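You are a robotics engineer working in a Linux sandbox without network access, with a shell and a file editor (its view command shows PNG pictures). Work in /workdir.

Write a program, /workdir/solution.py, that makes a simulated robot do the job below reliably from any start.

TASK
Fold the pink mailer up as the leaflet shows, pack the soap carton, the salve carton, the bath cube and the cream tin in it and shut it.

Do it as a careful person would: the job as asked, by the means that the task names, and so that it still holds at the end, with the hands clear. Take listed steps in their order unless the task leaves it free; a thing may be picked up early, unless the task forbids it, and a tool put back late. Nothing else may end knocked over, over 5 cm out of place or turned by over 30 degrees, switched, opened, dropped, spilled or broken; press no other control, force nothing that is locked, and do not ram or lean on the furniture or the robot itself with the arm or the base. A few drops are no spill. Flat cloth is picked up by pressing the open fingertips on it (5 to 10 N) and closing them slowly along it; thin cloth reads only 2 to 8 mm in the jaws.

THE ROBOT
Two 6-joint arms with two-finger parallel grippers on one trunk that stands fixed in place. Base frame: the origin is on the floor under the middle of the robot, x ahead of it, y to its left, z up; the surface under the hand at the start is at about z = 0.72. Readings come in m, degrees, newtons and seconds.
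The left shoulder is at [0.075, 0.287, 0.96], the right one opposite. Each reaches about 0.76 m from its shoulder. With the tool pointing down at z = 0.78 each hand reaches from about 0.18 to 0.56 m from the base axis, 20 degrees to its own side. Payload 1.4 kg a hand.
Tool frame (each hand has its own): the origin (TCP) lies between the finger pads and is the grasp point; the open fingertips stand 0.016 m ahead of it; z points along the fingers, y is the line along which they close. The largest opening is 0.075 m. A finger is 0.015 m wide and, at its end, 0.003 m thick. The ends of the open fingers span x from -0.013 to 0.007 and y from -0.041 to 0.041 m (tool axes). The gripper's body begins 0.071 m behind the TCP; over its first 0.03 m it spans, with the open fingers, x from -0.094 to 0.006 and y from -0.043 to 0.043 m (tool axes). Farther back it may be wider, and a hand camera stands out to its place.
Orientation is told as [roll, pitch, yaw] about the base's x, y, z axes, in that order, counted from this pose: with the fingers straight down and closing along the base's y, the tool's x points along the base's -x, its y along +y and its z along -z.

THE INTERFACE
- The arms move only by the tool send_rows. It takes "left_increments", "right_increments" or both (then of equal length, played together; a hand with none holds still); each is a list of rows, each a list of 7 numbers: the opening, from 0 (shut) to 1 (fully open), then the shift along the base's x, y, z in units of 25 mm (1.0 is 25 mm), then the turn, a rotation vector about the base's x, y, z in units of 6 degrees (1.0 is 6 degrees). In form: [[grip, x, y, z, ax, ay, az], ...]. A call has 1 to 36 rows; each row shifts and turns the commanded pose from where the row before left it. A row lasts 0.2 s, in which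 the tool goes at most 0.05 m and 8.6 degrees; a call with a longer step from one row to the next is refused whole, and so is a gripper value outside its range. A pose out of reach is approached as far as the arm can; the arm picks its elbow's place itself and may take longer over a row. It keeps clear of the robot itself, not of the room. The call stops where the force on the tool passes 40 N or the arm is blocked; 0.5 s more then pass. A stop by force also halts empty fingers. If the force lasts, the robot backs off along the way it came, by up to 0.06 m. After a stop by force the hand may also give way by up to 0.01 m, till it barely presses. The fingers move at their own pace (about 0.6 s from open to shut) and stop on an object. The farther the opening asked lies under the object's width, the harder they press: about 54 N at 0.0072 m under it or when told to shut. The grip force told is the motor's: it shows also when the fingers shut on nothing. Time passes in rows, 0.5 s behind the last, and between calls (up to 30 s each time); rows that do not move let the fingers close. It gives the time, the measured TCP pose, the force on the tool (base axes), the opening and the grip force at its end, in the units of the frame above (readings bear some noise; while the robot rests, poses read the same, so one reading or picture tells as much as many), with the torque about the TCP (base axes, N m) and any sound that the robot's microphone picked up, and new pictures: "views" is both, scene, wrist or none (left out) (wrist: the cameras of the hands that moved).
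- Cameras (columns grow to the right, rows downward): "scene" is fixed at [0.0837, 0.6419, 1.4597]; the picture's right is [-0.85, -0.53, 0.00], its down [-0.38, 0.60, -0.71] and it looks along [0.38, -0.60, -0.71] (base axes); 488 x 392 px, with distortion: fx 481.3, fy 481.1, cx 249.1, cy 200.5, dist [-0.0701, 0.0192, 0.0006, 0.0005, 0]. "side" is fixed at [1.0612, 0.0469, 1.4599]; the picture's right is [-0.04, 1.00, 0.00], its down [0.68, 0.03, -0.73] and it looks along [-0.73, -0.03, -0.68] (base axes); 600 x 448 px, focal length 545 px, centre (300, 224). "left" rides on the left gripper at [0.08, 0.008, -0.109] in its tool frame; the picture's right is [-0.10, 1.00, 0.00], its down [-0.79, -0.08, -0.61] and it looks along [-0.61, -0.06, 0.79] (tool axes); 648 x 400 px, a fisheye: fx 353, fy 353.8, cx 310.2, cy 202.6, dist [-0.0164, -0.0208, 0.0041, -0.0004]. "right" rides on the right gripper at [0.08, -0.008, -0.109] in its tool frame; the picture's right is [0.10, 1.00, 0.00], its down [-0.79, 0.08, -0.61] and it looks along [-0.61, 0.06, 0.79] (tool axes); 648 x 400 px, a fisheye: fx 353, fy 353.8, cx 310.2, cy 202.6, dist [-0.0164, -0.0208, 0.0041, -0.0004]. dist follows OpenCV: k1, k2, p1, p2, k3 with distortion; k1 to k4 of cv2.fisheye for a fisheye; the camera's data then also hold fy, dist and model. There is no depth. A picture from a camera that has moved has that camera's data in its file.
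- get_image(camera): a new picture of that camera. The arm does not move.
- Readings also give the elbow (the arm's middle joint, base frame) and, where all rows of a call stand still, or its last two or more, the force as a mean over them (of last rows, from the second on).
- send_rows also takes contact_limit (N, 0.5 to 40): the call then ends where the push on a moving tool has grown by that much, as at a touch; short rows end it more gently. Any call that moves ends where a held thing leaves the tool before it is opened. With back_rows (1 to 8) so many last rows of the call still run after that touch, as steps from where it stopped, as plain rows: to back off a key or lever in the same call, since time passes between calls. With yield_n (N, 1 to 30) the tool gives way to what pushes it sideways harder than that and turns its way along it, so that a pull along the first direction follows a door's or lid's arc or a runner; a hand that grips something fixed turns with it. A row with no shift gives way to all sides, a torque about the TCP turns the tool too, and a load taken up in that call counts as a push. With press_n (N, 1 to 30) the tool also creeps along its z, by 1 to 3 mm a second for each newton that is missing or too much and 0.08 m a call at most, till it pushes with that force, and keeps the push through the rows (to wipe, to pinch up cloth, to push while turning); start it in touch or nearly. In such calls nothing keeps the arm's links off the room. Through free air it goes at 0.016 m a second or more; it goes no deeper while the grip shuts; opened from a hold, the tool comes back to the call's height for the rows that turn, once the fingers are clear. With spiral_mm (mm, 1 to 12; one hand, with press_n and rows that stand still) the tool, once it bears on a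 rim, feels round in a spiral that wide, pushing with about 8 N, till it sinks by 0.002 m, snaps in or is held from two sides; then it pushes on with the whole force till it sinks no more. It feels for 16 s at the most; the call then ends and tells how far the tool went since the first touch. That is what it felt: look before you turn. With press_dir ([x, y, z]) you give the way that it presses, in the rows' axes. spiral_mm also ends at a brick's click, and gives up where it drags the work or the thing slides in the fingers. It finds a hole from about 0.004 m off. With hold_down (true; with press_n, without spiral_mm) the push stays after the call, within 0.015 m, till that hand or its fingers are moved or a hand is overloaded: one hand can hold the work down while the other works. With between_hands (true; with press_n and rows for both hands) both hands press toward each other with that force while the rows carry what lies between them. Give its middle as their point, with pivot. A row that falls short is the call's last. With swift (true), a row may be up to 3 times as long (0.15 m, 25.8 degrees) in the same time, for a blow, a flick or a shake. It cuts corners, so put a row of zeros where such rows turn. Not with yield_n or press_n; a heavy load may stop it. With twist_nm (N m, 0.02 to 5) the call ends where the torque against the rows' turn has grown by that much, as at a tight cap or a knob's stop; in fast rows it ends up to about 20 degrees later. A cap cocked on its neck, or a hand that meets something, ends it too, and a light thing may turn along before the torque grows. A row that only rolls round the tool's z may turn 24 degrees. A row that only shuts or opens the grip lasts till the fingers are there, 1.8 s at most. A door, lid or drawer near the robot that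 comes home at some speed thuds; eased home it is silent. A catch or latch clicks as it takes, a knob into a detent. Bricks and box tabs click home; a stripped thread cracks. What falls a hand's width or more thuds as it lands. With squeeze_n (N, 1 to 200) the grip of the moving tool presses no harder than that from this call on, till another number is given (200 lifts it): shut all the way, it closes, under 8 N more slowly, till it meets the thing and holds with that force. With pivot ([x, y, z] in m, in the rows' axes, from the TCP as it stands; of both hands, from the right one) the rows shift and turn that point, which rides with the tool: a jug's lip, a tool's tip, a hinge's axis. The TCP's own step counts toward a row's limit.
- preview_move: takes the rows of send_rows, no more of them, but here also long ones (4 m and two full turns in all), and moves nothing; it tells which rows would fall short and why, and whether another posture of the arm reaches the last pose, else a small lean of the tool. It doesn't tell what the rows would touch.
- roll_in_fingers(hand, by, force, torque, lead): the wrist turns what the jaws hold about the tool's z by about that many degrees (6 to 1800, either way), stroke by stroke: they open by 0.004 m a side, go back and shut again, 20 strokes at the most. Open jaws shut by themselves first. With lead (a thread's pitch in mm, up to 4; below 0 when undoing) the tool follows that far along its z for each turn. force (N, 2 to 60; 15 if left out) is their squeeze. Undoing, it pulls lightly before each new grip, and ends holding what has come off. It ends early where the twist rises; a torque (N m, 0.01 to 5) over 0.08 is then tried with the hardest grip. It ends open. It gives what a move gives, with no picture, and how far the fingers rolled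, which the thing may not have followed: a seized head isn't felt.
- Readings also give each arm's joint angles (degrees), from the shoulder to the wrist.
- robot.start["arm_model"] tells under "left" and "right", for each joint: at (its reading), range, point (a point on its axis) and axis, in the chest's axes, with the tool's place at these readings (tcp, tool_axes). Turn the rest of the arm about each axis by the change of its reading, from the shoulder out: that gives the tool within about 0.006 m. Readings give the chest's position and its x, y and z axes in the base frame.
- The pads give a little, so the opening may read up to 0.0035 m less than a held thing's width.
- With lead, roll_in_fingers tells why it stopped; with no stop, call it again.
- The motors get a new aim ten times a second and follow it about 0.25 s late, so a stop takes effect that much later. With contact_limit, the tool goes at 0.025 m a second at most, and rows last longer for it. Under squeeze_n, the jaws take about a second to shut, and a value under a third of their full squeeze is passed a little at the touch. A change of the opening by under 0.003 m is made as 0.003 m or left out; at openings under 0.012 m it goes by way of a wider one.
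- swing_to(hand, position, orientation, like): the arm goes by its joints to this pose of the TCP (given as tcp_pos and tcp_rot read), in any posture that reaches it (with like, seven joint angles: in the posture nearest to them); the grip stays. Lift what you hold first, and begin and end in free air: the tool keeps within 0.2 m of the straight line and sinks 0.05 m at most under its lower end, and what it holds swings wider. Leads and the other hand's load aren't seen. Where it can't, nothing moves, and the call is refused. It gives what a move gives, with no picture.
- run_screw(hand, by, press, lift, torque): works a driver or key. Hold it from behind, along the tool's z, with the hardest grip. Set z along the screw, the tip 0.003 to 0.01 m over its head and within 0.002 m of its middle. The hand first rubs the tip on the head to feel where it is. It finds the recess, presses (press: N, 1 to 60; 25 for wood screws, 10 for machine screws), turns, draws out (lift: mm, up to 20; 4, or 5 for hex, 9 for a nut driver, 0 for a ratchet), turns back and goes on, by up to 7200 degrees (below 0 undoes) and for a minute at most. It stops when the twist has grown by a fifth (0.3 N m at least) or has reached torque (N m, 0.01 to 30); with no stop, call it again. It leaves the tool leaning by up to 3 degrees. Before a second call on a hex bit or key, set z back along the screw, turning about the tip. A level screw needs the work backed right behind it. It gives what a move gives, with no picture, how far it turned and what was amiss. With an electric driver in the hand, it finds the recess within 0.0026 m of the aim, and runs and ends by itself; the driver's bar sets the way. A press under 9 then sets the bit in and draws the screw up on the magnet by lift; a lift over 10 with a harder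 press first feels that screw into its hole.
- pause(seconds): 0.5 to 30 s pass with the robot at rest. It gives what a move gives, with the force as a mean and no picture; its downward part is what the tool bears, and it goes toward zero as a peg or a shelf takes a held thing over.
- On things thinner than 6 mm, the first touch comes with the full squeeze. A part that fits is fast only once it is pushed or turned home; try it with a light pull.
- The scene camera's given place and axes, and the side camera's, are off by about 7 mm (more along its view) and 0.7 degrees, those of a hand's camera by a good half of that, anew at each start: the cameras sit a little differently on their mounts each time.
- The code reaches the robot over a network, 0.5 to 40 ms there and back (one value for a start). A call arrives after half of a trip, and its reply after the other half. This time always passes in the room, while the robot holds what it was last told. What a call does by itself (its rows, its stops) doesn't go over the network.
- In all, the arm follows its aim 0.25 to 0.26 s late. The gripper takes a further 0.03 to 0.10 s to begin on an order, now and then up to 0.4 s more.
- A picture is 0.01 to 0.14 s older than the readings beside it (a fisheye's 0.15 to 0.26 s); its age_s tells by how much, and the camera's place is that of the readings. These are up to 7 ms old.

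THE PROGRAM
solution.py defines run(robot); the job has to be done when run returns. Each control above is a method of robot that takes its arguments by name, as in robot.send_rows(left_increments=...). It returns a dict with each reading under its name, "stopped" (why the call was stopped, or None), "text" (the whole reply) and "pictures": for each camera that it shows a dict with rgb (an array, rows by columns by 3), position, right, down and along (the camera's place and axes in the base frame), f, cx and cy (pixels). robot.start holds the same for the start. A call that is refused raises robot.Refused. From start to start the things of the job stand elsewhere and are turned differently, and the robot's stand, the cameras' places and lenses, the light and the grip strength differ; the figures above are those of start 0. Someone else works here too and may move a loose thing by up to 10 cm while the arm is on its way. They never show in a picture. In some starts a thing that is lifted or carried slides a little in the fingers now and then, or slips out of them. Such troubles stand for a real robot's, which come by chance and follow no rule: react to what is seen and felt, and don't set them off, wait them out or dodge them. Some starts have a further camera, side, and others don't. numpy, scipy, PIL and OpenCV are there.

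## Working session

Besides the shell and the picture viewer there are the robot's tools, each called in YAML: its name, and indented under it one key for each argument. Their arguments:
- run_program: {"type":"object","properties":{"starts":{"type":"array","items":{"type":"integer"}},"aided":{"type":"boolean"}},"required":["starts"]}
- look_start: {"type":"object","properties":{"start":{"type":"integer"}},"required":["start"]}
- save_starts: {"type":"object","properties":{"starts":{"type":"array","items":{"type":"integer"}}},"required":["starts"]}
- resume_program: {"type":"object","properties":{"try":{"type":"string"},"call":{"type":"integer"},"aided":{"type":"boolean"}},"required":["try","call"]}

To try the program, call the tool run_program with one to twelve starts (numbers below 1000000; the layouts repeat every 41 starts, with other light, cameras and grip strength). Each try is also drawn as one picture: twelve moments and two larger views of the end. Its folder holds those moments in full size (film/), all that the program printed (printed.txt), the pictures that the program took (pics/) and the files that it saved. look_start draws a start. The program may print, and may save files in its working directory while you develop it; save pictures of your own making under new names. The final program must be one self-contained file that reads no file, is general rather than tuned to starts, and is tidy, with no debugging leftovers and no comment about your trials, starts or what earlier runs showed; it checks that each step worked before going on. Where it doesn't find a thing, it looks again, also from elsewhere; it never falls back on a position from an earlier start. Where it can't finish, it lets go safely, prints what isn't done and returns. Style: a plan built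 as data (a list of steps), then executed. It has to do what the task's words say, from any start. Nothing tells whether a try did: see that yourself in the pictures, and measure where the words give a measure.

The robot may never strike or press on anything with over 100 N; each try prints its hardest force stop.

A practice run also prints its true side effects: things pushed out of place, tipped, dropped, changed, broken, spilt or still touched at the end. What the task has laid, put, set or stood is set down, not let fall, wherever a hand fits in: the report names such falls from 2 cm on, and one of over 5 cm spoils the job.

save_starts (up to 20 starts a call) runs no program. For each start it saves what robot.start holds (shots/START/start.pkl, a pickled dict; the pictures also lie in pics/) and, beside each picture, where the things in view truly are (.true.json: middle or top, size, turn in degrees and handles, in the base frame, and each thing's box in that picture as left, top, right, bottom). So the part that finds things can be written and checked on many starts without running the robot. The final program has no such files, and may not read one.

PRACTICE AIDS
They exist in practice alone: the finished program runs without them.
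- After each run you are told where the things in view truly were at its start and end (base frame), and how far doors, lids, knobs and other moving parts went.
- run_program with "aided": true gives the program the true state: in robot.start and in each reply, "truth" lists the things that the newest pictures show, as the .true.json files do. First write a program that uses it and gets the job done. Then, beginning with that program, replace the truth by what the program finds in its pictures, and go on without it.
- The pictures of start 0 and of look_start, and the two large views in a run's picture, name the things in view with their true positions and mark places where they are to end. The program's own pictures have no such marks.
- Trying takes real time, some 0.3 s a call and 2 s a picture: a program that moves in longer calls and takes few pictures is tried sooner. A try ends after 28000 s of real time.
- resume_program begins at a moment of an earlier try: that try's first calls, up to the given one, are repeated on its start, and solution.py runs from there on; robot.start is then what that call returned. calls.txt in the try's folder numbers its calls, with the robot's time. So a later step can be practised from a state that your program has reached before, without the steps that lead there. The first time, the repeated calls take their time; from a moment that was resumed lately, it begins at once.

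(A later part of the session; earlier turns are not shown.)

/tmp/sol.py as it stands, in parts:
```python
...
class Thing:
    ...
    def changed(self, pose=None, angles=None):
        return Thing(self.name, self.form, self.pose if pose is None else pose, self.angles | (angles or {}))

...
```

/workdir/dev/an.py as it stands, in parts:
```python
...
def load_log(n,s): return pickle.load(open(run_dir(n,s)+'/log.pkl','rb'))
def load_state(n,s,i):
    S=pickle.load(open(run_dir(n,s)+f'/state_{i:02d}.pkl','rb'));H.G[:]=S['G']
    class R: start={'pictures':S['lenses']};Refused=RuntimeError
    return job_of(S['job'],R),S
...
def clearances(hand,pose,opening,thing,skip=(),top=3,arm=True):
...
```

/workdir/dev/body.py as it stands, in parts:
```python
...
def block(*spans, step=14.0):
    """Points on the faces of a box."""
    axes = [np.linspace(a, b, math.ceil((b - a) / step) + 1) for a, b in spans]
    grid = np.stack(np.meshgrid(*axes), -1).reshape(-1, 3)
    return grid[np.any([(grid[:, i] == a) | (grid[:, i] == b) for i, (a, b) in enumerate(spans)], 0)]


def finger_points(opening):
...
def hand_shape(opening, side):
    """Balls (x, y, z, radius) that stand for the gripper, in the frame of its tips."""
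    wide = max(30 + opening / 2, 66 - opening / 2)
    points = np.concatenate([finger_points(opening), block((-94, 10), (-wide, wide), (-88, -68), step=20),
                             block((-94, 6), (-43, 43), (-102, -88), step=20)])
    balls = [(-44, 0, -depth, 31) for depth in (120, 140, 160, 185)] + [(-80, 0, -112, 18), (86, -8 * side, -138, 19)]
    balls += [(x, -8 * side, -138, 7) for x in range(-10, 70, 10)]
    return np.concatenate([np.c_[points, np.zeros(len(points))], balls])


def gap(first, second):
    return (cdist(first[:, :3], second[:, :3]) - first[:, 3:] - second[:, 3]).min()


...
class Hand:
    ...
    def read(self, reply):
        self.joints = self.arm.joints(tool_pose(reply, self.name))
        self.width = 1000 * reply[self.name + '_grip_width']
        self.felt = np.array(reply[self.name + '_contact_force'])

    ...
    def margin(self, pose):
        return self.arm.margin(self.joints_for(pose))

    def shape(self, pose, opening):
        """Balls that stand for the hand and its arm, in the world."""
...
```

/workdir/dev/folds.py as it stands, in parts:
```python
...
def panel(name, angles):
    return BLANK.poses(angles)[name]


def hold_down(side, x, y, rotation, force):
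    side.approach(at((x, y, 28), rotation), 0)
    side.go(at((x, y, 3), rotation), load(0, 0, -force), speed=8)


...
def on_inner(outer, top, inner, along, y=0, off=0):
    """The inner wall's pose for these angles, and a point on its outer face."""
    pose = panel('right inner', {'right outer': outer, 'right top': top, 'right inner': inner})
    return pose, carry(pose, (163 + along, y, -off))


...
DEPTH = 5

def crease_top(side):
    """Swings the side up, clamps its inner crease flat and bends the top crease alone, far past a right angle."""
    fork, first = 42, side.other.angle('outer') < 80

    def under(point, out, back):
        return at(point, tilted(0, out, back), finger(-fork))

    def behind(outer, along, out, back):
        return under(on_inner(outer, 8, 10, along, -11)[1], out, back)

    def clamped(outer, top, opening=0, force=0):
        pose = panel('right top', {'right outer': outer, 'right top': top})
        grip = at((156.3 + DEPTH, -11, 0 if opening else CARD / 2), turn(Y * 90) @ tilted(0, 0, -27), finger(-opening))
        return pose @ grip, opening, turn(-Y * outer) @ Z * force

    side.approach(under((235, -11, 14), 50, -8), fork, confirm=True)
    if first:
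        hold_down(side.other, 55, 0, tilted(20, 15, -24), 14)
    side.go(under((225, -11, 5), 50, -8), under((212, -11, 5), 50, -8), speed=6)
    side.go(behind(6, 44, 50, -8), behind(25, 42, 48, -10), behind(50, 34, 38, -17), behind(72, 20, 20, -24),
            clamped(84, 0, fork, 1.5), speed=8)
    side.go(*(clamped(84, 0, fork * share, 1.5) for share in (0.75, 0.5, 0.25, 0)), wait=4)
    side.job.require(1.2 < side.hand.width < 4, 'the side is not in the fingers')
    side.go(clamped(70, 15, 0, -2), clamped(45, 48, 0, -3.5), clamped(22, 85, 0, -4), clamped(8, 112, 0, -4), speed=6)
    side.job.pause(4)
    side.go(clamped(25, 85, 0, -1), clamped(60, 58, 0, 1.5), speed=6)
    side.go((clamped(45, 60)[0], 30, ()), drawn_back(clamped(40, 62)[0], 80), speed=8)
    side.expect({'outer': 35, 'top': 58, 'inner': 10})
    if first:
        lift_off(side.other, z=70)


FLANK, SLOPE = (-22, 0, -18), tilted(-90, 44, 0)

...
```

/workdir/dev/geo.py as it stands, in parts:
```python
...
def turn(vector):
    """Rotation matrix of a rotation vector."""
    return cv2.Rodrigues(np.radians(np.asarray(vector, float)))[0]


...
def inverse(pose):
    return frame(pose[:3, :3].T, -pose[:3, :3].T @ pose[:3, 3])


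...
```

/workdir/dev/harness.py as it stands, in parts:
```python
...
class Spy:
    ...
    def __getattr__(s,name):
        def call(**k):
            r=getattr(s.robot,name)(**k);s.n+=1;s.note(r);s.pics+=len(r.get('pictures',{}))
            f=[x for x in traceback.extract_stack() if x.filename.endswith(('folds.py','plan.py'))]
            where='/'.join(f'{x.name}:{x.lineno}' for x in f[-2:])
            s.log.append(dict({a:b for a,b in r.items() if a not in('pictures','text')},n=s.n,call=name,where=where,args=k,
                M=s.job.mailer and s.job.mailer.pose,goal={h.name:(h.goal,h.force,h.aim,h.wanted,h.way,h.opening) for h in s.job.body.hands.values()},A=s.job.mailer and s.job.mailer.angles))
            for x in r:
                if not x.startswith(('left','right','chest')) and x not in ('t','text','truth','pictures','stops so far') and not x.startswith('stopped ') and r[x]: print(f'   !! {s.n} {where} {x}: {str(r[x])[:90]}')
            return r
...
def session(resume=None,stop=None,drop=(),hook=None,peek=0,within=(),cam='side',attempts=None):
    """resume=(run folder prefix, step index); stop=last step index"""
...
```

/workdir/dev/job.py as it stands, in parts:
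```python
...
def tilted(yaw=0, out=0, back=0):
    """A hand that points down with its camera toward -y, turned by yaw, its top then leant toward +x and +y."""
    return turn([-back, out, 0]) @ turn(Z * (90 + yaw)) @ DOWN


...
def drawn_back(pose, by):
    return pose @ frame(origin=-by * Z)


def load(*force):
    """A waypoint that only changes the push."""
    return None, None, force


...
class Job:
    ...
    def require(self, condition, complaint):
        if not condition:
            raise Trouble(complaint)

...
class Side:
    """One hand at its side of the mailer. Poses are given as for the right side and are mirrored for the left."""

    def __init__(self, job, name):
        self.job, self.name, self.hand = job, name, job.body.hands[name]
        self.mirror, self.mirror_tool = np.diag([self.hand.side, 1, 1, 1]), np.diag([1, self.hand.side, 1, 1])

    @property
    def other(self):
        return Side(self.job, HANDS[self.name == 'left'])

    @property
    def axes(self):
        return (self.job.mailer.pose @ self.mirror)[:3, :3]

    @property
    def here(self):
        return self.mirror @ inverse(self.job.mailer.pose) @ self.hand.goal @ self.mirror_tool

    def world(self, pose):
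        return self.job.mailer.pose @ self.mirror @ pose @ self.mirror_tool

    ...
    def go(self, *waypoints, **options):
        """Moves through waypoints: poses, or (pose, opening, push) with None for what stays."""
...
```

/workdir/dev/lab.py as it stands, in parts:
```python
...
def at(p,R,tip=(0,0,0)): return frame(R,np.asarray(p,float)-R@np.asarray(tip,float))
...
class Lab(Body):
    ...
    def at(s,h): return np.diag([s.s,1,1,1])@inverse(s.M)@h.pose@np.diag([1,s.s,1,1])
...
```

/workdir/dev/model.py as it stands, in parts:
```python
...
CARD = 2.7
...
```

View /tmp/a.png

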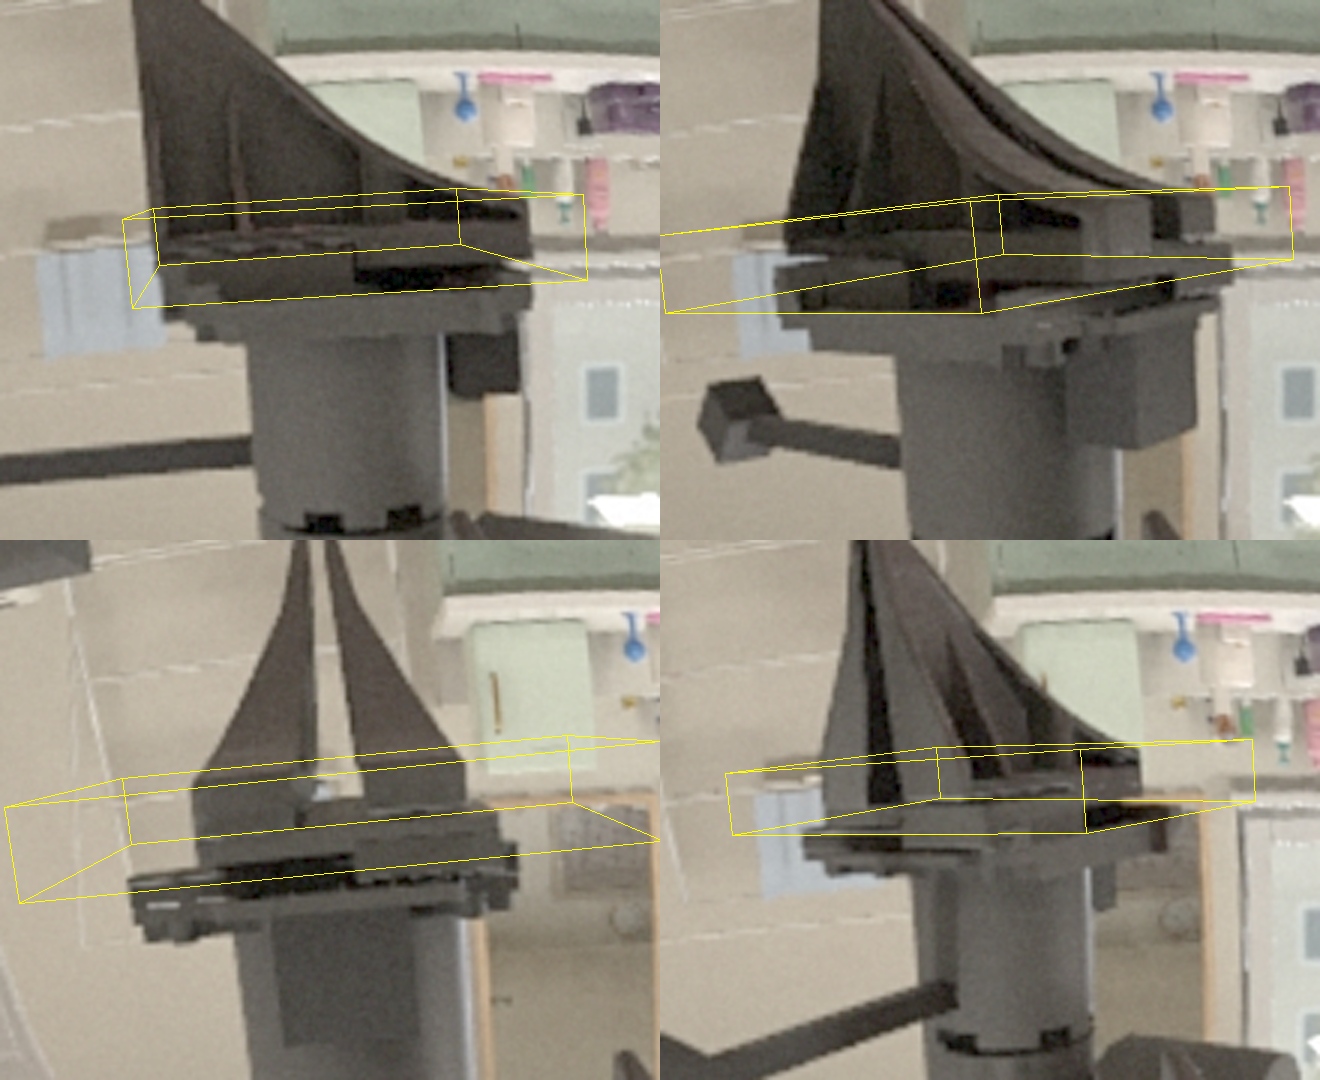

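```bash
cd /workdir/dev; python3 - <<'EOF'
s=open('body.py').read()
s=s.replace("""    wide = max(30 + opening / 2, 66 - opening / 2)
    points = np.concatenate([finger_points(opening), block((-94, 10), (-wide, wide), (-88, -68), step=20),
                             block((-94, 6), (-43, 43), (-102, -88), step=20)])""","""    wide = 30 + opening / 2
    points = np.concatenate([finger_points(opening), block((-94, 10), (-wide, wide), (-80, -68), step=20),
                             block((-94, 6), (-43, 43), (-102, -80), step=20)])""")
open('body.py','w').write(s)
EOF
grep -n "66" old/body.py old/model.py model.py lab.py | head; cat > /tmp/t.py <<'EOF'
from an import *
job,S=load_state(88,3,6)
side=Side(job,'right');o=side.other
def clamped(outer,top,back=-27,y=-11):
    pose = panel('right top', {'right outer': outer, 'right top': top})
    return pose@at((161.3,y,CARD/2), turn(Y * 90) @ tilted(0, 0, back))
holds={'hold':at((55,0,3),tilted(20,15,-24)),'clasp':at((95, -12, 39), tilted(0, 0, -28))}
for back,y in((-27,-11),(-27,-5),(-32,-5)):
  print(back,y)
  for out,top in((84,0),(3,105),(3,112),(12,105),(12,112),(25,105)):
    p=side.world(clamped(out,top,back,y));h=side.hand
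    s=h.shape(p,2)
    print('  ',out,top,'m',round(h.margin(p)),{k:round(gap(s,o.hand.shape(o.world(v),0))) for k,v in holds.items()},clearances(h,p,2,job.mailer.changed(angles={'right outer':out,'right top':top,'front':85,'back':90}),skip=('right top','right inner','right outer'),top=4))
EOF
python3 - < /tmp/t.py
```

```text
old/body.py:45:    wide = max(30 + opening / 2, 66 - opening / 2)
lab.py:187:BK=[(0,66,22,10,mo(0,40,-30)),(0,44,18,7,mo(0,45,-25)),(45,42,16,6,mo(0,40,-30)),(90,42,16,4,mo(0,30,-40)),(125,42,16,5,mo(0,25,-42)),(160,42,16,5,mo(0,10,-45))]
lab.py:188:FK=[(0,66,22,14,mo(0,35,-12)),(0,44,18,10,mo(0,35,-12)),(45,42,16,6,mo(0,38,-20)),(90,42,16,4,mo(0,38,-20)),(125,42,16,6,mo(0,35,-15)),(160,42,16,7,mo(0,28,-6))]
lab.py:289:    B.go('in',own=[at([66,54,94],O)],speed=10);dry(B)
lab.py:351:    B.go('pinch',own=[(LID(lam)@at([66,54-3,z],mo(90,lean,0)),0,[0,0,0])],speed=3,wait=4,squeeze_n=40);B.ang('side');dry(B,wingR=175)
-27 -11
   84 0 m 54 {'hold': 91, 'clasp': 86} RFear:10[6, 4, 0, 0] tuck:11[-94, 31, -68, 0] lid:12[-94, 31, -68, 0] Rwing:16[-94, 31, -68, 0]
   3 105 m 60 {'hold': 50, 'clasp': 62} RFear:3[6, 43, -80, 0] table:5[6, 4, 0, 0] front:6[6, 43, -80, 0] Rwing:11[-94, -16, -68, 0]
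   3 112 m 54 {'hold': 29, 'clasp': 46} RFear:2[10, 31, -80, 0] front:2[6, 43, -91, 0] table:5[6, 4, 0, 0] lid:11[-94, 31, -68, 0]
   12 105 m 52 {'hold': 20, 'clasp': 37} RFear:1[-7, 31, -68, 0] front:4[10, 31, -80, 0] lid:11[-94, 31, -68, 0] Rwing:11[-94, -31, -68, 0]
   12 112 m 46 {'hold': 8, 'clasp': 25} RFear:-0[-6, 29, -63, 0] front:1[10, 31, -80, 0] Rwing:11[-94, -31, -68, 0] lid:11[-94, 31, -68, 0]
   25 105 m 42 {'hold': -4, 'clasp': 4} RFear:1[-6, 24, -57, 0] front:2[6, 43, -91, 0] Rwing:11[-94, -31, -68, 0] lid:11[-94, 16, -68, 0]
-27 -5
   84 0 m 56 {'hold': 91, 'clasp': 87} tuck:6[-94, 31, -68, 0] lid:8[-94, 31, -68, 0] Rwing:12[-84, 29, -63, 0] RFear:12[6, 4, 0, 0]
   3 105 m 60 {'hold': 50, 'clasp': 62} RFear:3[6, 43, -80, 0] Rwing:5[-94, -16, -68, 0] table:5[6, 4, 0, 0] lid:7[-94, 31, -68, 0]
   3 112 m 54 {'hold': 29, 'clasp': 46} RFear:2[10, 31, -80, 0] lid:5[-94, 31, -68, 0] Rwing:5[-94, -16, -68, 0] table:5[6, 4, 0, 0]
   12 105 m 52 {'hold': 20, 'clasp': 37} RFear:2[-7, 31, -68, 0] lid:5[-94, 31, -68, 0] Rwing:5[-94, -31, -68, 0] front:8[10, 31, -80, 0]
   12 112 m 46 {'hold': 7, 'clasp': 25} RFear:0[-6, 29, -63, 0] Rwing:5[-94, -31, -68, 0] lid:5[-94, 31, -68, 0] front:6[6, 43, -91, 0]
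   25 105 m 42 {'hold': -6, 'clasp': 3} RFear:-1[-6, 24, -57, 0] Rwing:5[-94, -31, -68, 0] lid:5[-94, 16, -68, 0] front:7[6, 43, -91, 0]
-32 -5
   84 0 m 50 {'hold': 92, 'clasp': 86} RFear:12[6, 4, 0, 0] tuck:14[-94, 31, -68, 0] lid:17[-94, 31, -68, 0] Rwing:21[-84, 29, -63, 0]
   3 105 m 56 {'hold': 53, 'clasp': 63} RFear:0[6, 43, -80, 0] table:5[6, 4, 0, 0] front:6[6, 43, -80, 0] Rwing:14[-94, 31, -68, 0]
   3 112 m 51 {'hold': 33, 'clasp': 47} front:1[6, 43, -91, 0] RFear:2[-7, 31, -80, 0] table:5[6, 4, 0, 0] Rwing:14[-94, -31, -68, 0]
   12 105 m 50 {'hold': 24, 'clasp': 38} RFear:1[-7, 31, -68, 0] front:2[10, 31, -80, 0] table:13[6, 4, 0, 0] Rwing:14[-94, -16, -68, 0]
   12 112 m 44 {'hold': 11, 'clasp': 29} front:0[6, 43, -91, 0] RFear:0[6, 26, -80, 0] table:13[6, 4, 0, 0] RBear:13[-46, 15, -43, 0]
   25 105 m 39 {'hold': -1, 'clasp': 7} RFear:-0[10, 29, -63, 0] front:1[6, 43, -91, 0] Rwing:14[-94, -16, -68, 0] lid:14[-94, 0, -68, 0]
```

```bash
cd /workdir/dev; python3 - <<'EOF'
s=open('folds.py').read()
a=s.index('def crease_top'); b=s.index('FLANK, SLOPE')
t=s[a:b].replace('-11','-34').replace('tilted(0, 0, -27)','tilted(0, 0, -30)').replace('clamped(8, 112, 0, -4)','clamped(4, 113, 0, -4.5)')
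t=t.replace("side.go(clamped(25, 85, 0, -1), clamped(60, 58, 0, 1.5), speed=6)","side.go(clamped(20, 88, 0, -1), clamped(48, 58, 0, 1.5), speed=6)")
t=t.replace("side.go((clamped(45, 60)[0], 30, ()), drawn_back(clamped(40, 62)[0], 80), speed=8)","side.go((clamped(38, 60)[0], 30, ()), drawn_back(clamped(32, 62)[0], 80), speed=8)")
t=t.replace("hold_down(side.other, 55, 0, tilted(20, 15, -24), 14)","hold_down(side.other, 62, 0, tilted(20, 20, -24), 14)")
s=s[:a]+t+s[b:]
open('folds.py','w').write(s)
EOF
cat > /tmp/t.py <<'EOF'
from an import *
job,S=load_state(88,3,6)
side=Side(job,'right');o=side.other
def clamped(outer,top,back=-27,y=-11):
    pose = panel('right top', {'right outer': outer, 'right top': top})
    return pose@at((161.3,y,CARD/2), turn(Y * 90) @ tilted(0, 0, back))
holds={'hold':at((62,0,3),tilted(20,20,-24)),'clasp':at((95, -12, 39), tilted(0, 0, -28))}
for back,y in((-30,-34),(-22,-34)):
  print(back,y)
  for out,top in((84,0),(4,105),(4,113),(20,88),(48,58)):
    p=side.world(clamped(out,top,back,y));h=side.hand
    s=h.shape(p,2)
    print('  ',out,top,'m',round(h.margin(p)),{k:round(gap(s,o.hand.shape(o.world(v),0))) for k,v in holds.items()},[clearances(h,p,2,job.mailer.changed(angles={'right outer':out,'right top':top,'front':f,'back':90}),skip=('right top','right inner','right outer'),top=2) for f in (72,90)])
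print(clearances(o.hand,o.world(holds['hold']),0,job.mailer,skip=('bottom',)))
EOF
python3 - < /tmp/t.py; python3 dry.py 3
```

```text
-30 -34
   84 0 m 46 {'hold': 115, 'clasp': 87} ['RFear:5[6, 4, 0, 0] front:29[7, 6, -15, 0]', 'RFear:6[6, 4, 0, 0] front:13[6, 5, -7, 0]']
   4 105 m 53 {'hold': 78, 'clasp': 60} ['table:6[6, 4, 0, 0] front:7[6, 43, -80, 0]', 'table:6[6, 4, 0, 0] front:11[-14, 43, -80, 0]']
   4 113 m 50 {'hold': 56, 'clasp': 45} ['RFear:0[-25, 31, -68, 0] front:5[-7, 31, -80, 0]', 'RFear:2[-25, 31, -68, 0] table:6[6, 4, 0, 0]']
   20 88 m 53 {'hold': 77, 'clasp': 55} ['front:14[10, 29, -63, 0] RFear:15[10, 29, -63, 0]', 'front:16[-6, 29, -63, 0] RFear:18[-6, 29, -63, 0]']
   48 58 m 55 {'hold': 70, 'clasp': 41} ['RFear:24[9, 15, -43, 0] front:27[9, 15, -43, 0]', 'front:25[8, 11, -35, 0] RFear:26[8, 11, -35, 0]']
-22 -34
   84 0 m 54 {'hold': 110, 'clasp': 85} ['RFear:5[6, 4, 0, 0] lid:25[-94, 31, -68, 0]', 'RFear:6[6, 4, 0, 0] front:14[6, 5, -7, 0]']
   4 105 m 61 {'hold': 71, 'clasp': 57} ['front:7[6, 43, -80, 0] table:7[6, 4, 0, 0]', 'table:7[6, 4, 0, 0] front:8[-7, 31, -68, 0]']
   4 113 m 54 {'hold': 41, 'clasp': 42} ['front:0[6, 43, -80, 0] RFear:1[-25, 31, -68, 0]', 'front:1[-7, 31, -68, 0] RFear:1[-7, 31, -68, 0]']
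   20 88 m 61 {'hold': 69, 'clasp': 51} ['RFear:15[-6, 29, -63, 0] front:16[10, 29, -63, 0]', 'front:17[-6, 29, -63, 0] RFear:19[-6, 29, -63, 0]']
   48 58 m 60 {'hold': 62, 'clasp': 36} ['RFear:25[8, 11, -35, 0] Rwing:25[-94, 0, -68, 0]', 'Rwing:25[-94, 0, -68, 0] lid:25[-94, 31, -68, 0]']
table:-0[6, 2, 0, 0] LFear:0[10, 10, -68, 0] LBear:9[-38, 23, -57, 0]
3 [449. 122. -95.] 300.0 [382.  74. -64.]l [ 372.   85. -118.]l [424. -20. -92.]l 0 D Aso 1 D 2 Asa Acr D 3 4 5 6 7 8 9 10 11 12 | t 800 n 287 p 181 cpu 33
```

```bash
cd /workdir/dev; python3 - <<'EOF'
s=open('folds.py').read()
s=s.replace("hold_down(side.other, 62, 0, tilted(20, 20, -24), 14)","hold_down(side.other, 55, 0, tilted(20, 15, -24), 14)")
s=s.replace("""behind(50, 34, 38, -17), behind(72, 20, 20, -24),
            clamped(84, 0, fork, 1.5), speed=8)""","""behind(45, 34, 38, -17), behind(62, 18, 27, -25),
            clamped(72, 0, fork, 1.5), speed=8)""").replace("clamped(84, 0, fork * share","clamped(72, 0, fork * share")
s=s.replace("clamped(70, 15, 0, -2), clamped(45, 48, 0, -3.5), clamped(22, 85, 0, -4), clamped(4, 113, 0, -4.5)","clamped(60, 15, 0, -2), clamped(40, 48, 0, -3.5), clamped(18, 85, 0, -4), clamped(4, 111, 0, -4.5)")
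open('folds.py','w').write(s)
EOF
cat > ../solution.py <<'EOF'
import sys; sys.path.insert(0,'/workdir/dev')
from harness import *
run=session(resume=('088_start3',6),stop=6,attempts=1,peek=5,within=('crease_top','lean_in','roll_in','palm_down','press_tabs'),cam='side')
EOF
```

```text
(no output)
```

resume_program:
  try: "088_start3"
  call: 337
  aided: true

```text
start 3: the program ran to its end; ended at 771 s after 98 calls; force stops 0; side effects: none; picture: runs/109_start3/film.png
truly, at the start (base frame, m): pink mailer middle [0.449, 0.122, 0.721], turned -95.0 degrees; soap carton middle [0.391, 0.396, 0.73], turned -108.0 degrees; pink mailer inside top [0.453, 0.121, 0.723], turned -95.0 degrees; salve carton middle [0.347, -0.232, 0.73], turned -91.0 degrees; bath cube middle [0.456, 0.406, 0.731], turned -93.0 degrees; cream tin middle [0.476, -0.248, 0.729], turned -112.0 degrees; pink mailer right front ear middle [0.356, 0.011, 0.721], turned to -0.0 degrees (shut 90.0, open 0.0); pink mailer right inner wall middle [0.431, -0.069, 0.721], turned to 0.0 degrees (shut 90.0, open 0.0); pink mailer right wall top middle [0.434, -0.037, 0.721], turned to 0.0 degrees (shut 90.0, open 0.0); pink mailer right outer wall middle [0.437, -0.005, 0.721], turned to -0.0 degrees (shut 90.0, open 0.0); pink mailer right back ear middle [0.519, -0.004, 0.721], turned to 0.0 degrees (shut 90.0, open 0.0); pink mailer front wall middle [0.367, 0.13, 0.721], turned to 0.0 degrees (shut 90.0, open 0.0); pink mailer back wall middle [0.532, 0.114, 0.721], turned to -0.0 degrees (shut 90.0, open 0.0); pink mailer right lid wing middle [0.603, -0.002, 0.721], turned to 0.0 degrees (shut 90.0, open 0.0); pink mailer left front ear middle [0.379, 0.248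, 0.721], turned to -0.0 degrees (shut 90.0, open 0.0); pink mailer lid middle [0.613, 0.106, 0.721], turned to -0.0 degrees (shut 90.0, open 0.0)
truly, at the end (base frame, m): pink mailer middle [0.447, 0.018, 0.721], turned -87.0 degrees; soap carton middle [0.353, 0.423, 0.73], turned -108.0 degrees; pink mailer inside top [0.451, 0.019, 0.723], turned -87.0 degrees; salve carton middle [0.352, -0.366, 0.73], turned -121.0 degrees; bath cube middle [0.456, 0.406, 0.731], turned -93.0 degrees; cream tin middle [0.512, -0.354, 0.729], turned -110.0 degrees; pink mailer left lid wing middle [0.524, 0.131, 0.828], turned to -0.4 degrees (shut 90.0, open 0.0); pink mailer right inner wall middle [0.453, -0.099, 0.793], turned to 74.2 degrees (shut 90.0, open 0.0); pink mailer right front ear middle [0.418, -0.081, 0.752], turned to 84.7 degrees (shut 90.0, open 0.0); pink mailer tuck flap middle [0.551, 0.024, 0.903], turned to -0.0 degrees (shut 90.0, open 0.0); pink mailer right wall top middle [0.454, -0.118, 0.77], turned to 9.8 degrees (shut 90.0, open 0.0); pink mailer front wall middle [0.389, 0.015, 0.75], turned to 82.0 degrees (shut 90.0, open 0.0); pink mailer right outer wall middle [0.453, -0.098, 0.744], turned to 51.1 degrees (shut 90.0, open 0.0); pink mailer lid middle [0.53, 0.023, 0.828], turned to -0.5 degrees (shut 90.0, open 0.0); pink mailer left back ear middle [0.48, 0.12, 0.754], turned to 78.5 degrees (shut 90.0, open 0.0); pink mailer left front ear middle [0.407, 0.114, 0.752], turned to 82.3 degrees (shut 90.0, open 0.0)
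truly, parts that move: pink mailer right front ear turns from 90 (shut) to 0 (open) degrees: -0 at the start, -0 to 131.8 on the way, 84.7 at the end; pink mailer right inner wall turns from 90 (shut) to 0 (open) degrees: 0 at the start, -2.2 to 127.7 on the way, 74.2 at the end; pink mailer right wall top turns from 90 (shut) to 0 (open) degrees: 0 at the start, -4.4 to 29.3 on the way, 9.8 at the end; pink mailer right outer wall turns from 90 (shut) to 0 (open) degrees: -0 at the start, -0 to 90.4 on the way, 51.1 at the end; pink mailer right back ear turns from 90 (shut) to 0 (open) degrees: 0 at the start, 0 to 89.9 on the way, 79.9 at the end; pink mailer front wall turns from 90 (shut) to 0 (open) degrees: 0 at the start, 0 to 92.1 on the way, 82 at the end; pink mailer back wall turns from 90 (shut) to 0 (open) degrees: -0 at the start, -0 to 77.9 on the way, 74.8 at the end; pink mailer right lid wing turns from 90 (shut) to 0 (open) degrees: 0 at the start, 0 to 0 on the way, 0 at the end
resumed 088_start3 6
fold the right side wall: a move was stopped: stopped in row 2 (right hand): the arm was blocked; the commanded pose is now the measured one
STOPPED could not fold the right side wall
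end [6] call 435 t 771 real 165 cpu 4 pics 45
```

```bash
cd /workdir; cat $(ls -d runs/* | tail -1)/out.txt | cut -c1-190
```

```text
resumed 088_start3 6
[6] call 337 t 665 real 0: fold the right side wall (right)
  341 look r at [424.  -3. -91.] moved [ 1.6  0.5 -0. ] ERR [ 1.   0.6 -0. ] | RFear 85~90 Rinner 14~13 RBear 80~88 front 76~77 back 69~70 LFear 82~86 Linner 13~13 LBear 79~88
    343 hold_down:22 5/8 l [57.8 -1.9  5.5] w 0.0 N 37 RFear 85 Rinner 14 RBear 80 front 76 back 69 LFear 82 Linner 13 LBear 79
    345 hold_down:22 8/8 l [59.4 -3.   4.2] w 0.0 N 37
    347 crease_top:166 5/6 r [202.2 -38.   20.6] w 42.0
    349 crease_top:166 6/6 r [197.9 -36.7  21.5] w 42.0
    351 crease_top:167 5/20 r [185.6 -36.6  53. ] w 42.0 Rinner 22 Rtop 5 Router 10
    353 crease_top:167 10/20 r [166.3 -36.4  77.3] w 42.0 Rinner 30 Rtop 10 Router 20
    355 crease_top:167 15/20 r [135.2 -35.4  86.3] w 42.0 Router 41
    357 crease_top:167 20/20 r [100.3 -32.1  70.6] w 42.3 Rinner 16 Rtop 1 Router 72
    359 crease_top:169 5/8 r [115.  -32.1  66.8] w 2.5 N 13 Rinner -2 Rtop -4 Router 78 RBear 84
    361 crease_top:169 8/8 r [115.  -32.1  66.7] w 2.5 N 14
    363 crease_top:171 5/15 r [150.6 -33.   45.3] w 2.8 N 14 Rinner 34 Rtop 14 Router 39 RBear 80
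    365 crease_top:171 10/15 r [160.7 -33.4  27.2] w 2.8 N 13 Rinner 68 Router 19
    367 crease_top:171 15/15 r [162.5 -33.9   8.2] w 2.8 N 13 Rinner 86 Rtop 29 Router -0
    370 crease_top:173 5/8 r [153.2 -33.4  38.2] w 2.8 N 13 Rinner 60 Rtop 19 Router 29
    372 crease_top:173 8/8 r [141.3 -32.8  53. ] w 2.8 N 13 Rinner 46 Rtop 15 Router 47
    374 crease_top:174 5/13 r [143.4 -42.5  54.3] w 29.7 Rinner 51 Router 28
    376 crease_top:174 10/13 r [143.1 -63.1  88. ] w 29.7 Rinner 48 Router 22
    378 crease_top:174 13/13 r [140.2 -75.  107.2] w 29.7
    380 lift_off:26 5/7 l [57.7 -0.9 21.4] w 0.0 N 37
    382 lift_off:26 7/7 l [57.6  1.4 71.8] w 0.0 N 36
  386 look r at [426.  -6. -91.] moved [ 2.3 -2.5  0.3] ERR [ 1.5 -1.1  1.3] Router 18(22) | Rinner 48~10 Rtop 14~58
  390 look l at [425.  -4. -91.] moved [-0.3  2.1 -0.3] ERR [1.2 1.  1. ]
    393 lean_in:219 5/15 r [177.5  36.5  43.9] w 59.6 Rinner 61 Rtop 17 Router 32 front 80 back 63
    395 lean_in:219 10/15 r [146.7  40.1  61.4] w 59.6 Rinner 72 Rtop 20 Router 50
    397 lean_in:219 15/15 r [117.6  36.8  68.8] w 59.6 Rinner 81 Rtop 23 Router 52
    400 roll_in:238 5/15 r [99.5 31.  52.1] w 50.1 RFear 91 Rinner 94 Rtop 25 Router 62 RBear 88
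   !! 402 fold_side:278/roll_in:238 stopped: stopped in row 5 (right hand): the held thing left the tool; the commanded pose is now the
    402 roll_in:238 10/15 r [89.  39.7 53.6] w 44.8 BOX [-7.  4.  2.] RFear 86 Rinner 96 Rtop 21 Router 70 RBear 86
    404 roll_in:238 5/11 r [84.1 33.4 50.1] w 44.2 N 4 RFear 104 Rtop 18 Router 76
    406 roll_in:238 10/11 r [76.4 40.7 48.2] w 44.2 N 3 BOX [-8. 10.  4.] RFear 132 Router 87 RBear 89
    408 roll_in:238 11/11 r [75.9 42.8 47.4] w 47.3
    410 roll_in:241 5/14 r [69.4 53.3 50.7] w 40.6 N 14 BOX [-11.  17.   6.] Rinner 112 Rtop 4 Router 89 front 92
    412 roll_in:241 10/14 r [72.8 64.5 64.6] w 8.7 N 6 BOX [-24.  22.   7.] RFear 89 Rinner 116 Rtop 15 LFear 103
    414 roll_in:241 14/14 r [73.4 64.7 64.4] w 8.7 N 5
    416 press_tabs:251 4/4 r [73.3 64.7 63.3] w 14.0 Rinner 110 Router 86
    418 press_tabs:252 5/5 r [73.3 65.9 65.6] w 8.7 Rinner 116
    420 palm_down:230 5/6 r [71.6 64.1 55.9] w 9.8 N 14 Rinner 128 Rtop 24 Router 90
    422 palm_down:230 6/6 r [71.6 64.1 55.8] w 10.1 N 14
   !! 424 press_tabs:253/palm_down:230 stopped: stopped in row 2 (right hand): the arm was blocked; the commanded pose is now the measured
    424 palm_down:230 2/2 r [69.1 67.8 63.4] w 10.1 N 14 BOX [-24.  24.   7.] LFear 100
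fold the right side wall: a move was stopped: stopped in row 2 (right hand): the arm was blocked; the commanded pose is now the measured one
STOPPED could not fold the right side wall
end [6] call 435 t 771 real 165 cpu 4 pics 45
```

```bash
cd /workdir/dev; cat > /tmp/t.py <<'EOF'
from an import *
for e in load_log(88,3):
    if e['call']=='send_rows' and e['n']<=337:
        if 'squeeze_n' in e['args']: print(e['n'],e['where'],e['args']['squeeze_n'],[k for k in e['args'] if 'incr' in k],e['right_grip_width'],e['right_grasp_force'],e['left_grip_width'],e['left_grasp_force'])
        elif 1<e['left_grip_width']*1000<4 or 1<e['right_grip_width']*1000<4: print('   ',e['n'],e['where'],e['right_grip_width'],e['right_grasp_force'],e['left_grip_width'],e['left_grasp_force'])
for e in load_log(109,3):
    if e['n'] in(359,361,363): print([r[0] for r in e['args']['right_increments']],e['right_grasp_force'])
    if e['n'] in (338,339,340): print(e['right_grip_width'],e['right_grasp_force'])
EOF
python3 - < /tmp/t.py
```

```text
95 set_aside:90/pick_up:56 9 ['left_increments'] 0.0 38.4 0.0417 10.5
98 set_aside:95/put_down:64 200 ['left_increments'] 0.0 38.9 0.0459 0.1
108 raise_wall:75/prise_up:43 10 ['left_increments'] 0.0 38.4 0.0641 9.9
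110 raise_wall:75/prise_up:47 200 ['left_increments'] 0.0 39.1 0.0748 0.1
    119 carry_out:279/raise_wall:82 0.0 38.6 0.002 50.1
    120 raise_wall:85/lift_off:26 0.0 38.6 0.002 50.1
    121 carry_out:279/raise_wall:86 0.0 38.5 0.002 49.7
    122 carry_out:279/raise_wall:88 0.0 38.7 0.0022 49.7
    123 carry_out:279/raise_wall:88 0.0 38.7 0.002 49.6
    125 carry_out:279/raise_wall:90 0.0 38.5 0.002 50.2
170 raise_wall:75/prise_up:43 10 ['left_increments'] 0.0 38.6 0.065 6.5
172 raise_wall:75/prise_up:47 200 ['left_increments'] 0.0 38.7 0.075 0.1
    181 carry_out:279/raise_wall:82 0.0 38.8 0.0022 49.9
    182 raise_wall:85/lift_off:26 0.0 38.7 0.0022 49.4
    183 carry_out:279/raise_wall:86 0.0 38.8 0.0022 50.0
    184 carry_out:279/raise_wall:88 0.0 38.4 0.0022 49.4
    185 carry_out:279/raise_wall:88 0.0 38.7 0.0022 50.0
    187 carry_out:279/raise_wall:90 0.0 38.5 0.0022 49.7
199 set_aside:90/pick_up:56 9 ['right_increments'] 0.0213 11.4 0.0 37.1
202 set_aside:95/put_down:64 200 ['right_increments'] 0.0263 0.0 0.0 36.8
210 set_aside:90/pick_up:56 9 ['right_increments'] 0.0431 10.4 0.0 36.8
213 set_aside:95/put_down:64 200 ['right_increments'] 0.0482 0.0 0.0 36.9
315 start_side_wall:123/prise_up:43 10 ['left_increments'] 0.0 38.5 0.0594 5.9
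317 start_side_wall:123/prise_up:47 200 ['left_increments'] 0.0 38.5 0.0725 0.0
330 start_side_wall:123/prise_up:43 10 ['right_increments'] 0.0591 9.8 0.0 36.1
332 start_side_wall:123/prise_up:47 200 ['right_increments'] 0.0728 0.0 0.0 37.2
0.042 0.0Traceback (most recent call last):
  File "<stdin>", line 8, in <module>
KeyError: 'right_grip_width'
```

```bash
cd /workdir/dev; cat > /tmp/t.py <<'EOF'
from an import *
for e in load_log(109,3):
    if e['n'] in(357,359,361,363,410,412,414,418) and e['call']=='send_rows': print(e['n'],[round(r[0],3) for r in e['args']['right_increments']],e['right_grasp_force'],{k:v for k,v in e['args'].items() if 'incr' not in k})
for e in load_log(88,3):
    if e['n'] in(119,332,333,334): print(e['n'],{k:([round(r[0],3) for r in v] if 'incr' in k else v) for k,v in e['args'].items()},e.get('right_grasp_force'))
EOF
python3 - < /tmp/t.py; sed -n 355,364p ../runs/109_start3/calls.txt | cut -c1-250
```

```text
357 [0.56, 0.56, 0.56, 0.56, 0.56] 0.3 {'views': 'none'}
359 [0.42, 0.28, 0.14, 0.0, 0.0] 13.2 {'views': 'none'}
361 [0.0, 0.0, 0.0] 13.6 {'views': 'none'}
363 [0.0, 0.0, 0.0, 0.0, 0.0] 13.5 {'views': 'none'}
410 [0.592, 0.571, 0.549, 0.528, 0.507] 14.2 {'views': 'none', 'squeeze_n': 200}
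412 [0.437, 0.367, 0.297, 0.227, 0.113] 6.0 {'views': 'none', 'squeeze_n': 200}
414 [0.0, 0.0, 0.0, 0.0] 5.1 {'views': 'none', 'squeeze_n': 200}
418 [0.112, 0.112, 0.112, 0.112, 0.112] 1.7 {'views': 'none'}
119 {'views': 'none', 'left_increments': [0.36, 0.24, 0.12, 0.0, 0.0, 0.0, 0.0]} 38.6
332 {'views': 'none', 'right_increments': [0.967, 0.967, 0.967, 0.967, 0.967, 0.967, 0.967, 0.967, 0.967, 0.967, 0.967], 'squeeze_n': 200} 0.0
333 {'views': 'none', 'right_increments': [0.0, 0.0, 0.0, 0.0, 0.0, 0.0, 0.0, 0.0, 0.0, 0.0, 0.0, 0.0, 0.0, 0.0, 0.0, 0.0, 0.0, 0.0, 0.0, 0.0, 0.0, 0.0]} 38.5
334 {'camera': 'left'} None
355 686.0 s send_rows
356 686.0 s get_image
357 687.6 s send_rows
358 687.6 s get_image
359 689.1 s send_rows
360 689.1 s get_image
361 690.3 s send_rows
362 690.3 s get_image
363 691.9 s send_rows
364 691.9 s get_image
```

```bash
cd /workdir/dev; cat > /tmp/t.py <<'EOF'
from an import *
for n in (109,107):
  print(n)
  for e in load_log(n,3):
    if e['call']=='send_rows' and 'right_increments' in e['args'] and e['args']['right_increments'][-1][0]<0.2: print(' ',e['n'],e['where'].split('/')[-1],[round(r[0]*75,1) for r in e['args']['right_increments']][-7:],e['right_grip_width'],e['right_grasp_force'],e['args'].get('squeeze_n'),e['stopped'] and e['stopped'][:30])
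EOF
python3 - < /tmp/t.py
```

```text
109
  359 crease_top:169 [31.5, 21.0, 10.5, 0.0, 0.0] 0.0025 13.2 None None
  361 crease_top:169 [0.0, 0.0, 0.0] 0.0025 13.6 None None
  363 crease_top:171 [0.0, 0.0, 0.0, 0.0, 0.0] 0.0028 13.5 None None
  365 crease_top:171 [0.0, 0.0, 0.0, 0.0, 0.0] 0.0028 13.2 None None
  367 crease_top:171 [0.0, 0.0, 0.0, 0.0, 0.0] 0.0028 13.2 None None
  370 crease_top:173 [0.0, 0.0, 0.0, 0.0, 0.0] 0.0028 13.2 None None
  372 crease_top:173 [0.0, 0.0, 0.0] 0.0028 13.3 None None
  412 roll_in:241 [32.8, 27.5, 22.2, 17.0, 8.5] 0.0087 6.0 200 None
  414 roll_in:241 [0.0, 0.0, 0.0, 0.0] 0.0087 5.1 200 None
  416 press_tabs:251 [0.0, 14.0, 14.0, 14.0] 0.014 0.5 None None
  418 press_tabs:252 [8.4, 8.4, 8.4, 8.4, 8.4] 0.0087 1.7 None None
  420 palm_down:230 [8.4, 8.4, 8.4, 8.4, 8.4] 0.0098 14.2 None None
  422 palm_down:230 [8.4] 0.0101 14.0 None None
  424 palm_down:230 [8.4, 8.4] 0.0101 13.9 None stopped in row 2 (right hand):
  426 carry_out:305 [8.4, 8.4, 8.4] 0.0098 13.2 200 None
107
  372 roll_in:231 [21.2, 17.0, 8.5, 0.0, 0.0, 0.0, 0.0] 0.0529 47.6 200 None
  373 carry_out:305 [0.0, 0.0, 0.0] 0.0529 48.0 200 None
  380 carry_out:307 [0.0, 0.0, 0.0, 0.0, 0.0, 0.0, 0.0] 0.0 34.7 None None
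```

```bash
cd /workdir/dev; python3 - <<'EOF'
s=open('folds.py').read()
old=s[s.index("    side.go(*(clamped(72, 0, fork * share"):s.index("    side.job.require(1.2 < side.hand.width < 4")]
new='''    short = 0
    for opening in (24, 12, 12, 12):
        side.go((drawn_back(clamped(72, 0, opening)[0], -short), opening, (-1, 0, 0)), speed=4, wait=1)
        miss = math.hypot(*(side.actual[[0, 2], 3] - (98.3, 1.35))) - 58 - DEPTH
        short += 0.8 * miss * (opening < 20)
        print('miss', miss)
    side.go((drawn_back(clamped(72, 0)[0], -short), 0), wait=4, squeeze_n=200)
'''
s=s.replace(old,new)
open('folds.py','w').write(s)
s=open('job.py').read()
s=s.replace('''    def world(self, pose):''','''    @property
    def actual(self):
        return self.mirror @ inverse(self.job.mailer.pose) @ self.hand.pose @ self.mirror_tool

    def world(self, pose):''')
open('job.py','w').write(s)
EOF
cat > ../solution.py <<'EOF'
import sys; sys.path.insert(0,'/workdir/dev')
from harness import *
import folds as F
def hook(job,plan,spy):
    F.crease_top(Side(job,'right'))
run=session(resume=('088_start3',6),hook=hook,peek=5,within=('crease_top','lean_in','roll_in','palm_down','press_tabs'),cam='side')
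EOF
```

```text
(no output)
```

resume_program:
  try: "088_start3"
  call: 337
  aided: true

```text
start 3: the program ran to its end; ended at 713 s after 54 calls; force stops 0; side effects: none; picture: runs/110_start3/film.png
truly, at the start (base frame, m): pink mailer middle [0.449, 0.122, 0.721], turned -95.0 degrees; soap carton middle [0.391, 0.396, 0.73], turned -108.0 degrees; pink mailer inside top [0.453, 0.121, 0.723], turned -95.0 degrees; salve carton middle [0.347, -0.232, 0.73], turned -91.0 degrees; bath cube middle [0.456, 0.406, 0.731], turned -93.0 degrees; cream tin middle [0.476, -0.248, 0.729], turned -112.0 degrees; pink mailer right front ear middle [0.356, 0.011, 0.721], turned to -0.0 degrees (shut 90.0, open 0.0); pink mailer right inner wall middle [0.431, -0.069, 0.721], turned to 0.0 degrees (shut 90.0, open 0.0); pink mailer right wall top middle [0.434, -0.037, 0.721], turned to 0.0 degrees (shut 90.0, open 0.0); pink mailer right outer wall middle [0.437, -0.005, 0.721], turned to -0.0 degrees (shut 90.0, open 0.0); pink mailer right back ear middle [0.519, -0.004, 0.721], turned to 0.0 degrees (shut 90.0, open 0.0); pink mailer front wall middle [0.367, 0.13, 0.721], turned to 0.0 degrees (shut 90.0, open 0.0); pink mailer back wall middle [0.532, 0.114, 0.721], turned to -0.0 degrees (shut 90.0, open 0.0); pink mailer right lid wing middle [0.603, -0.002, 0.721], turned to 0.0 degrees (shut 90.0, open 0.0); pink mailer left front ear middle [0.379, 0.248, 0.721], turned to -0.0 degrees (shut 90.0, open 0.0); pink mailer lid middle [0.613, 0.106, 0.721], turned to -0.0 degrees (shut 90.0, open 0.0)
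truly, at the end (base frame, m): pink mailer middle [0.422, -0.008, 0.721], turned -92.0 degrees; soap carton middle [0.353, 0.423, 0.73], turned -108.0 degrees; pink mailer inside top [0.426, -0.008, 0.723], turned -92.0 degrees; salve carton middle [0.352, -0.366, 0.73], turned -121.0 degrees; bath cube middle [0.456, 0.406, 0.731], turned -93.0 degrees; cream tin middle [0.512, -0.354, 0.729], turned -110.0 degrees; pink mailer left front ear middle [0.386, 0.092, 0.754], turned to 82.2 degrees (shut 90.0, open 0.0); pink mailer left back ear middle [0.467, 0.091, 0.756], turned to 79.1 degrees (shut 90.0, open 0.0); pink mailer front wall middle [0.361, -0.006, 0.749], turned to 75.8 degrees (shut 90.0, open 0.0); pink mailer left outer wall middle [0.425, 0.12, 0.722], turned to 0.1 degrees (shut 90.0, open 0.0); pink mailer right inner wall middle [0.418, -0.163, 0.779], turned to 12.7 degrees (shut 90.0, open 0.0); pink mailer right front ear middle [0.381, -0.104, 0.754], turned to 84.7 degrees (shut 90.0, open 0.0); pink mailer back wall middle [0.486, -0.009, 0.749], turned to 68.6 degrees (shut 90.0, open 0.0); pink mailer left lid wing middle [0.519, 0.098, 0.825], turned to 0.1 degrees (shut 90.0, open 0.0); pink mailer lid middle [0.516, -0.01, 0.824], turned to -0.1 degrees (shut 90.0, open 0.0); pink mailer left wall top middle [0.426, 0.152, 0.722], turned to -0.5 degrees (shut 90.0, open 0.0)
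truly, parts that move: pink mailer right front ear turns from 90 (shut) to 0 (open) degrees: -0 at the start, -0 to 85.4 on the way, 84.7 at the end; pink mailer right inner wall turns from 90 (shut) to 0 (open) degrees: 0 at the start, 0 to 31.1 on the way, 12.7 at the end; pink mailer right wall top turns from 90 (shut) to 0 (open) degrees: 0 at the start, -2.6 to 90.3 on the way, 50.9 at the end; pink mailer right outer wall turns from 90 (shut) to 0 (open) degrees: -0 at the start, -0 to 77.3 on the way, 22.6 at the end; pink mailer right back ear turns from 90 (shut) to 0 (open) degrees: 0 at the start, 0 to 84 on the way, 79.9 at the end; pink mailer front wall turns from 90 (shut) to 0 (open) degrees: 0 at the start, 0 to 75.8 on the way, 75.8 at the end; pink mailer back wall turns from 90 (shut) to 0 (open) degrees: -0 at the start, -0 to 68.6 on the way, 68.6 at the end; pink mailer right lid wing turns from 90 (shut) to 0 (open) degrees: 0 at the start, 0 to 0 on the way, 0 at the end
resumed 088_start3 6
miss 5.673903012098961
miss 4.70744371689544
miss -4.7461907600708955
miss -1.3452347316932531
end [6] call 391 t 713 real 92 cpu 2 pics 27
```

```bash
cd /workdir; cat $(ls -d runs/* | tail -1)/out.txt | cut -c1-190 | tail -n +9
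```

```text
    355 crease_top:167 15/20 r [134.1 -35.2  86.3] w 42.0 Router 41
    357 crease_top:167 20/20 r [ 99.8 -32.6  70.9] w 42.3 Rinner 16 Rtop 2 Router 73
    359 crease_top:171 4/4 r [105.1 -32.3  69.7] w 24.4 Router 77 RBear 84
miss 5.673903012098961
    361 crease_top:171 3/3 r [110.9 -32.2  67.9] w 12.0 Rinner 8 Rtop -3
miss 4.70744371689544
    363 crease_top:171 2/2 r [111.6 -34.2  58.1] w 12.0 Rinner 11 Router 74
miss -4.7461907600708955
    365 crease_top:171 2/2 r [113.  -36.2  61.2] w 12.0
miss -1.3452347316932531
    367 crease_top:175 5/5 r [119.  -35.8  60.1] w 2.8 N 11 Rinner 2
    369 crease_top:177 5/16 r [142.2 -36.8  46.5] w 3.4 N 14 Rinner 18 Rtop 19 Router 47 RBear 80
    371 crease_top:177 10/16 r [154.9 -37.1  29. ] w 3.4 N 15 Rtop 56 Router 24
    373 crease_top:177 15/16 r [158.6 -37.3  11.7] w 3.6 N 16 Rinner 24 Rtop 85 Router 6
    375 crease_top:177 16/16 r [158.3 -37.2   7.5] w 3.9 N 16 Rinner 26 Rtop 90 Router 1
    378 crease_top:179 5/8 r [149.9 -36.4  35. ] w 2.8 N 11 Rinner 10 Rtop 69 Router 29
    380 crease_top:179 8/8 r [136.1 -35.9  51.1] w 2.8 N 11 Rinner 6 Rtop 50 Router 50
    382 crease_top:180 5/12 r [142.4 -46.3  61.8] w 30.5 Rinner 13 Router 27
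    384 crease_top:180 10/12 r [139.4 -66.7  95.2] w 30.5 Router 23
    386 crease_top:180 12/12 r [140.5 -75.1 109.4] w 30.5
    388 lift_off:26 5/7 l [59.3 -1.6 24.8] w 0.0 N 37
    390 lift_off:26 7/7 l [57.9  1.7 71.1] w 0.0 N 37
end [6] call 391 t 713 real 92 cpu 2 pics 27
```

```bash
cd /workdir/dev; cat > /tmp/t.py <<'EOF'
from an import *
for d in sorted(glob.glob('/workdir/runs/10[1-6]_*')):
  try: L=pickle.load(open(d+'/log.pkl','rb'))
  except Exception: continue
  o=[];lim={'left':200,'right':200};was={'left':0,'right':0}
  for e in L:
    if e['call']=='send_rows':
      for h in HANDS:
        if h+'_increments' in e['args']:
            lim[h]=e['args'].get('squeeze_n',lim[h]);g=e['args'][h+'_increments'][-1][0]
            if g==0 and 1.2<e[h+'_grip_width']*1000<14 and lim[h]==200 and was[h]>0: o.append(f"{h[0]}:{e['where'].split('/')[-1].split(':')[0][:5]} {e[h+'_grip_width']*1000:.1f}/{e[h+'_grasp_force']:.0f}")
            was[h]=g
  print(d[-11:],*o)
L=load_log(110,3)
for e in L:
    if e['n'] in(367,): print(e['args'])
EOF
python3 - < /tmp/t.py
```

```text
/101_start3 r:roll_ 8.7/50 l:roll_ 8.7/50
102_start12 r:raise 2.0/54 l:raise 2.0/54 r:roll_ 8.8/54
102_start13 l:raise 1.9/55 r:raise 2.1/55 r:roll_ 8.6/55 r:roll_ 9.0/54
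102_start18 r:raise 1.9/56 l:raise 1.9/56
/102_start2 r:raise 1.9/58 l:raise 1.9/58 r:roll_ 8.7/58
102_start24 l:raise 2.2/54 r:raise 1.9/54
/102_start3 l:raise 2.2/50 l:raise 2.2/50
/102_start5 l:raise 2.0/57 r:raise 2.0/57 r:roll_ 8.9/57 r:roll_ 8.9/57
/102_start9 l:raise 1.9/52 r:raise 2.3/52 r:roll_ 8.7/52
/103_start3 r: 8.7/50
/104_start3 r:roll_ 8.4/36
/105_start3 r:roll_ 8.7/35
/106_start3 r:roll_ 8.4/36
{'views': 'none', 'squeeze_n': 200, 'right_increments': [[0.0, 0.015409934253470965, -0.17072100123977862, -0.0045149600769582325, 0.019719449631011434, -0.04484960798870263, 0.00029065554765592697], [0.0, 0.0, 0.0, 0.0, 0.0, 0.0, 0.0], [0.0, 0.0, 0.0, 0.0, 0.0, 0.0, 0.0], [0.0, 0.0, 0.0, 0.0, 0.0, 0.0, 0.0], [0.0, 0.0, 0.0, 0.0, 0.0, 0.0, 0.0]]}
```

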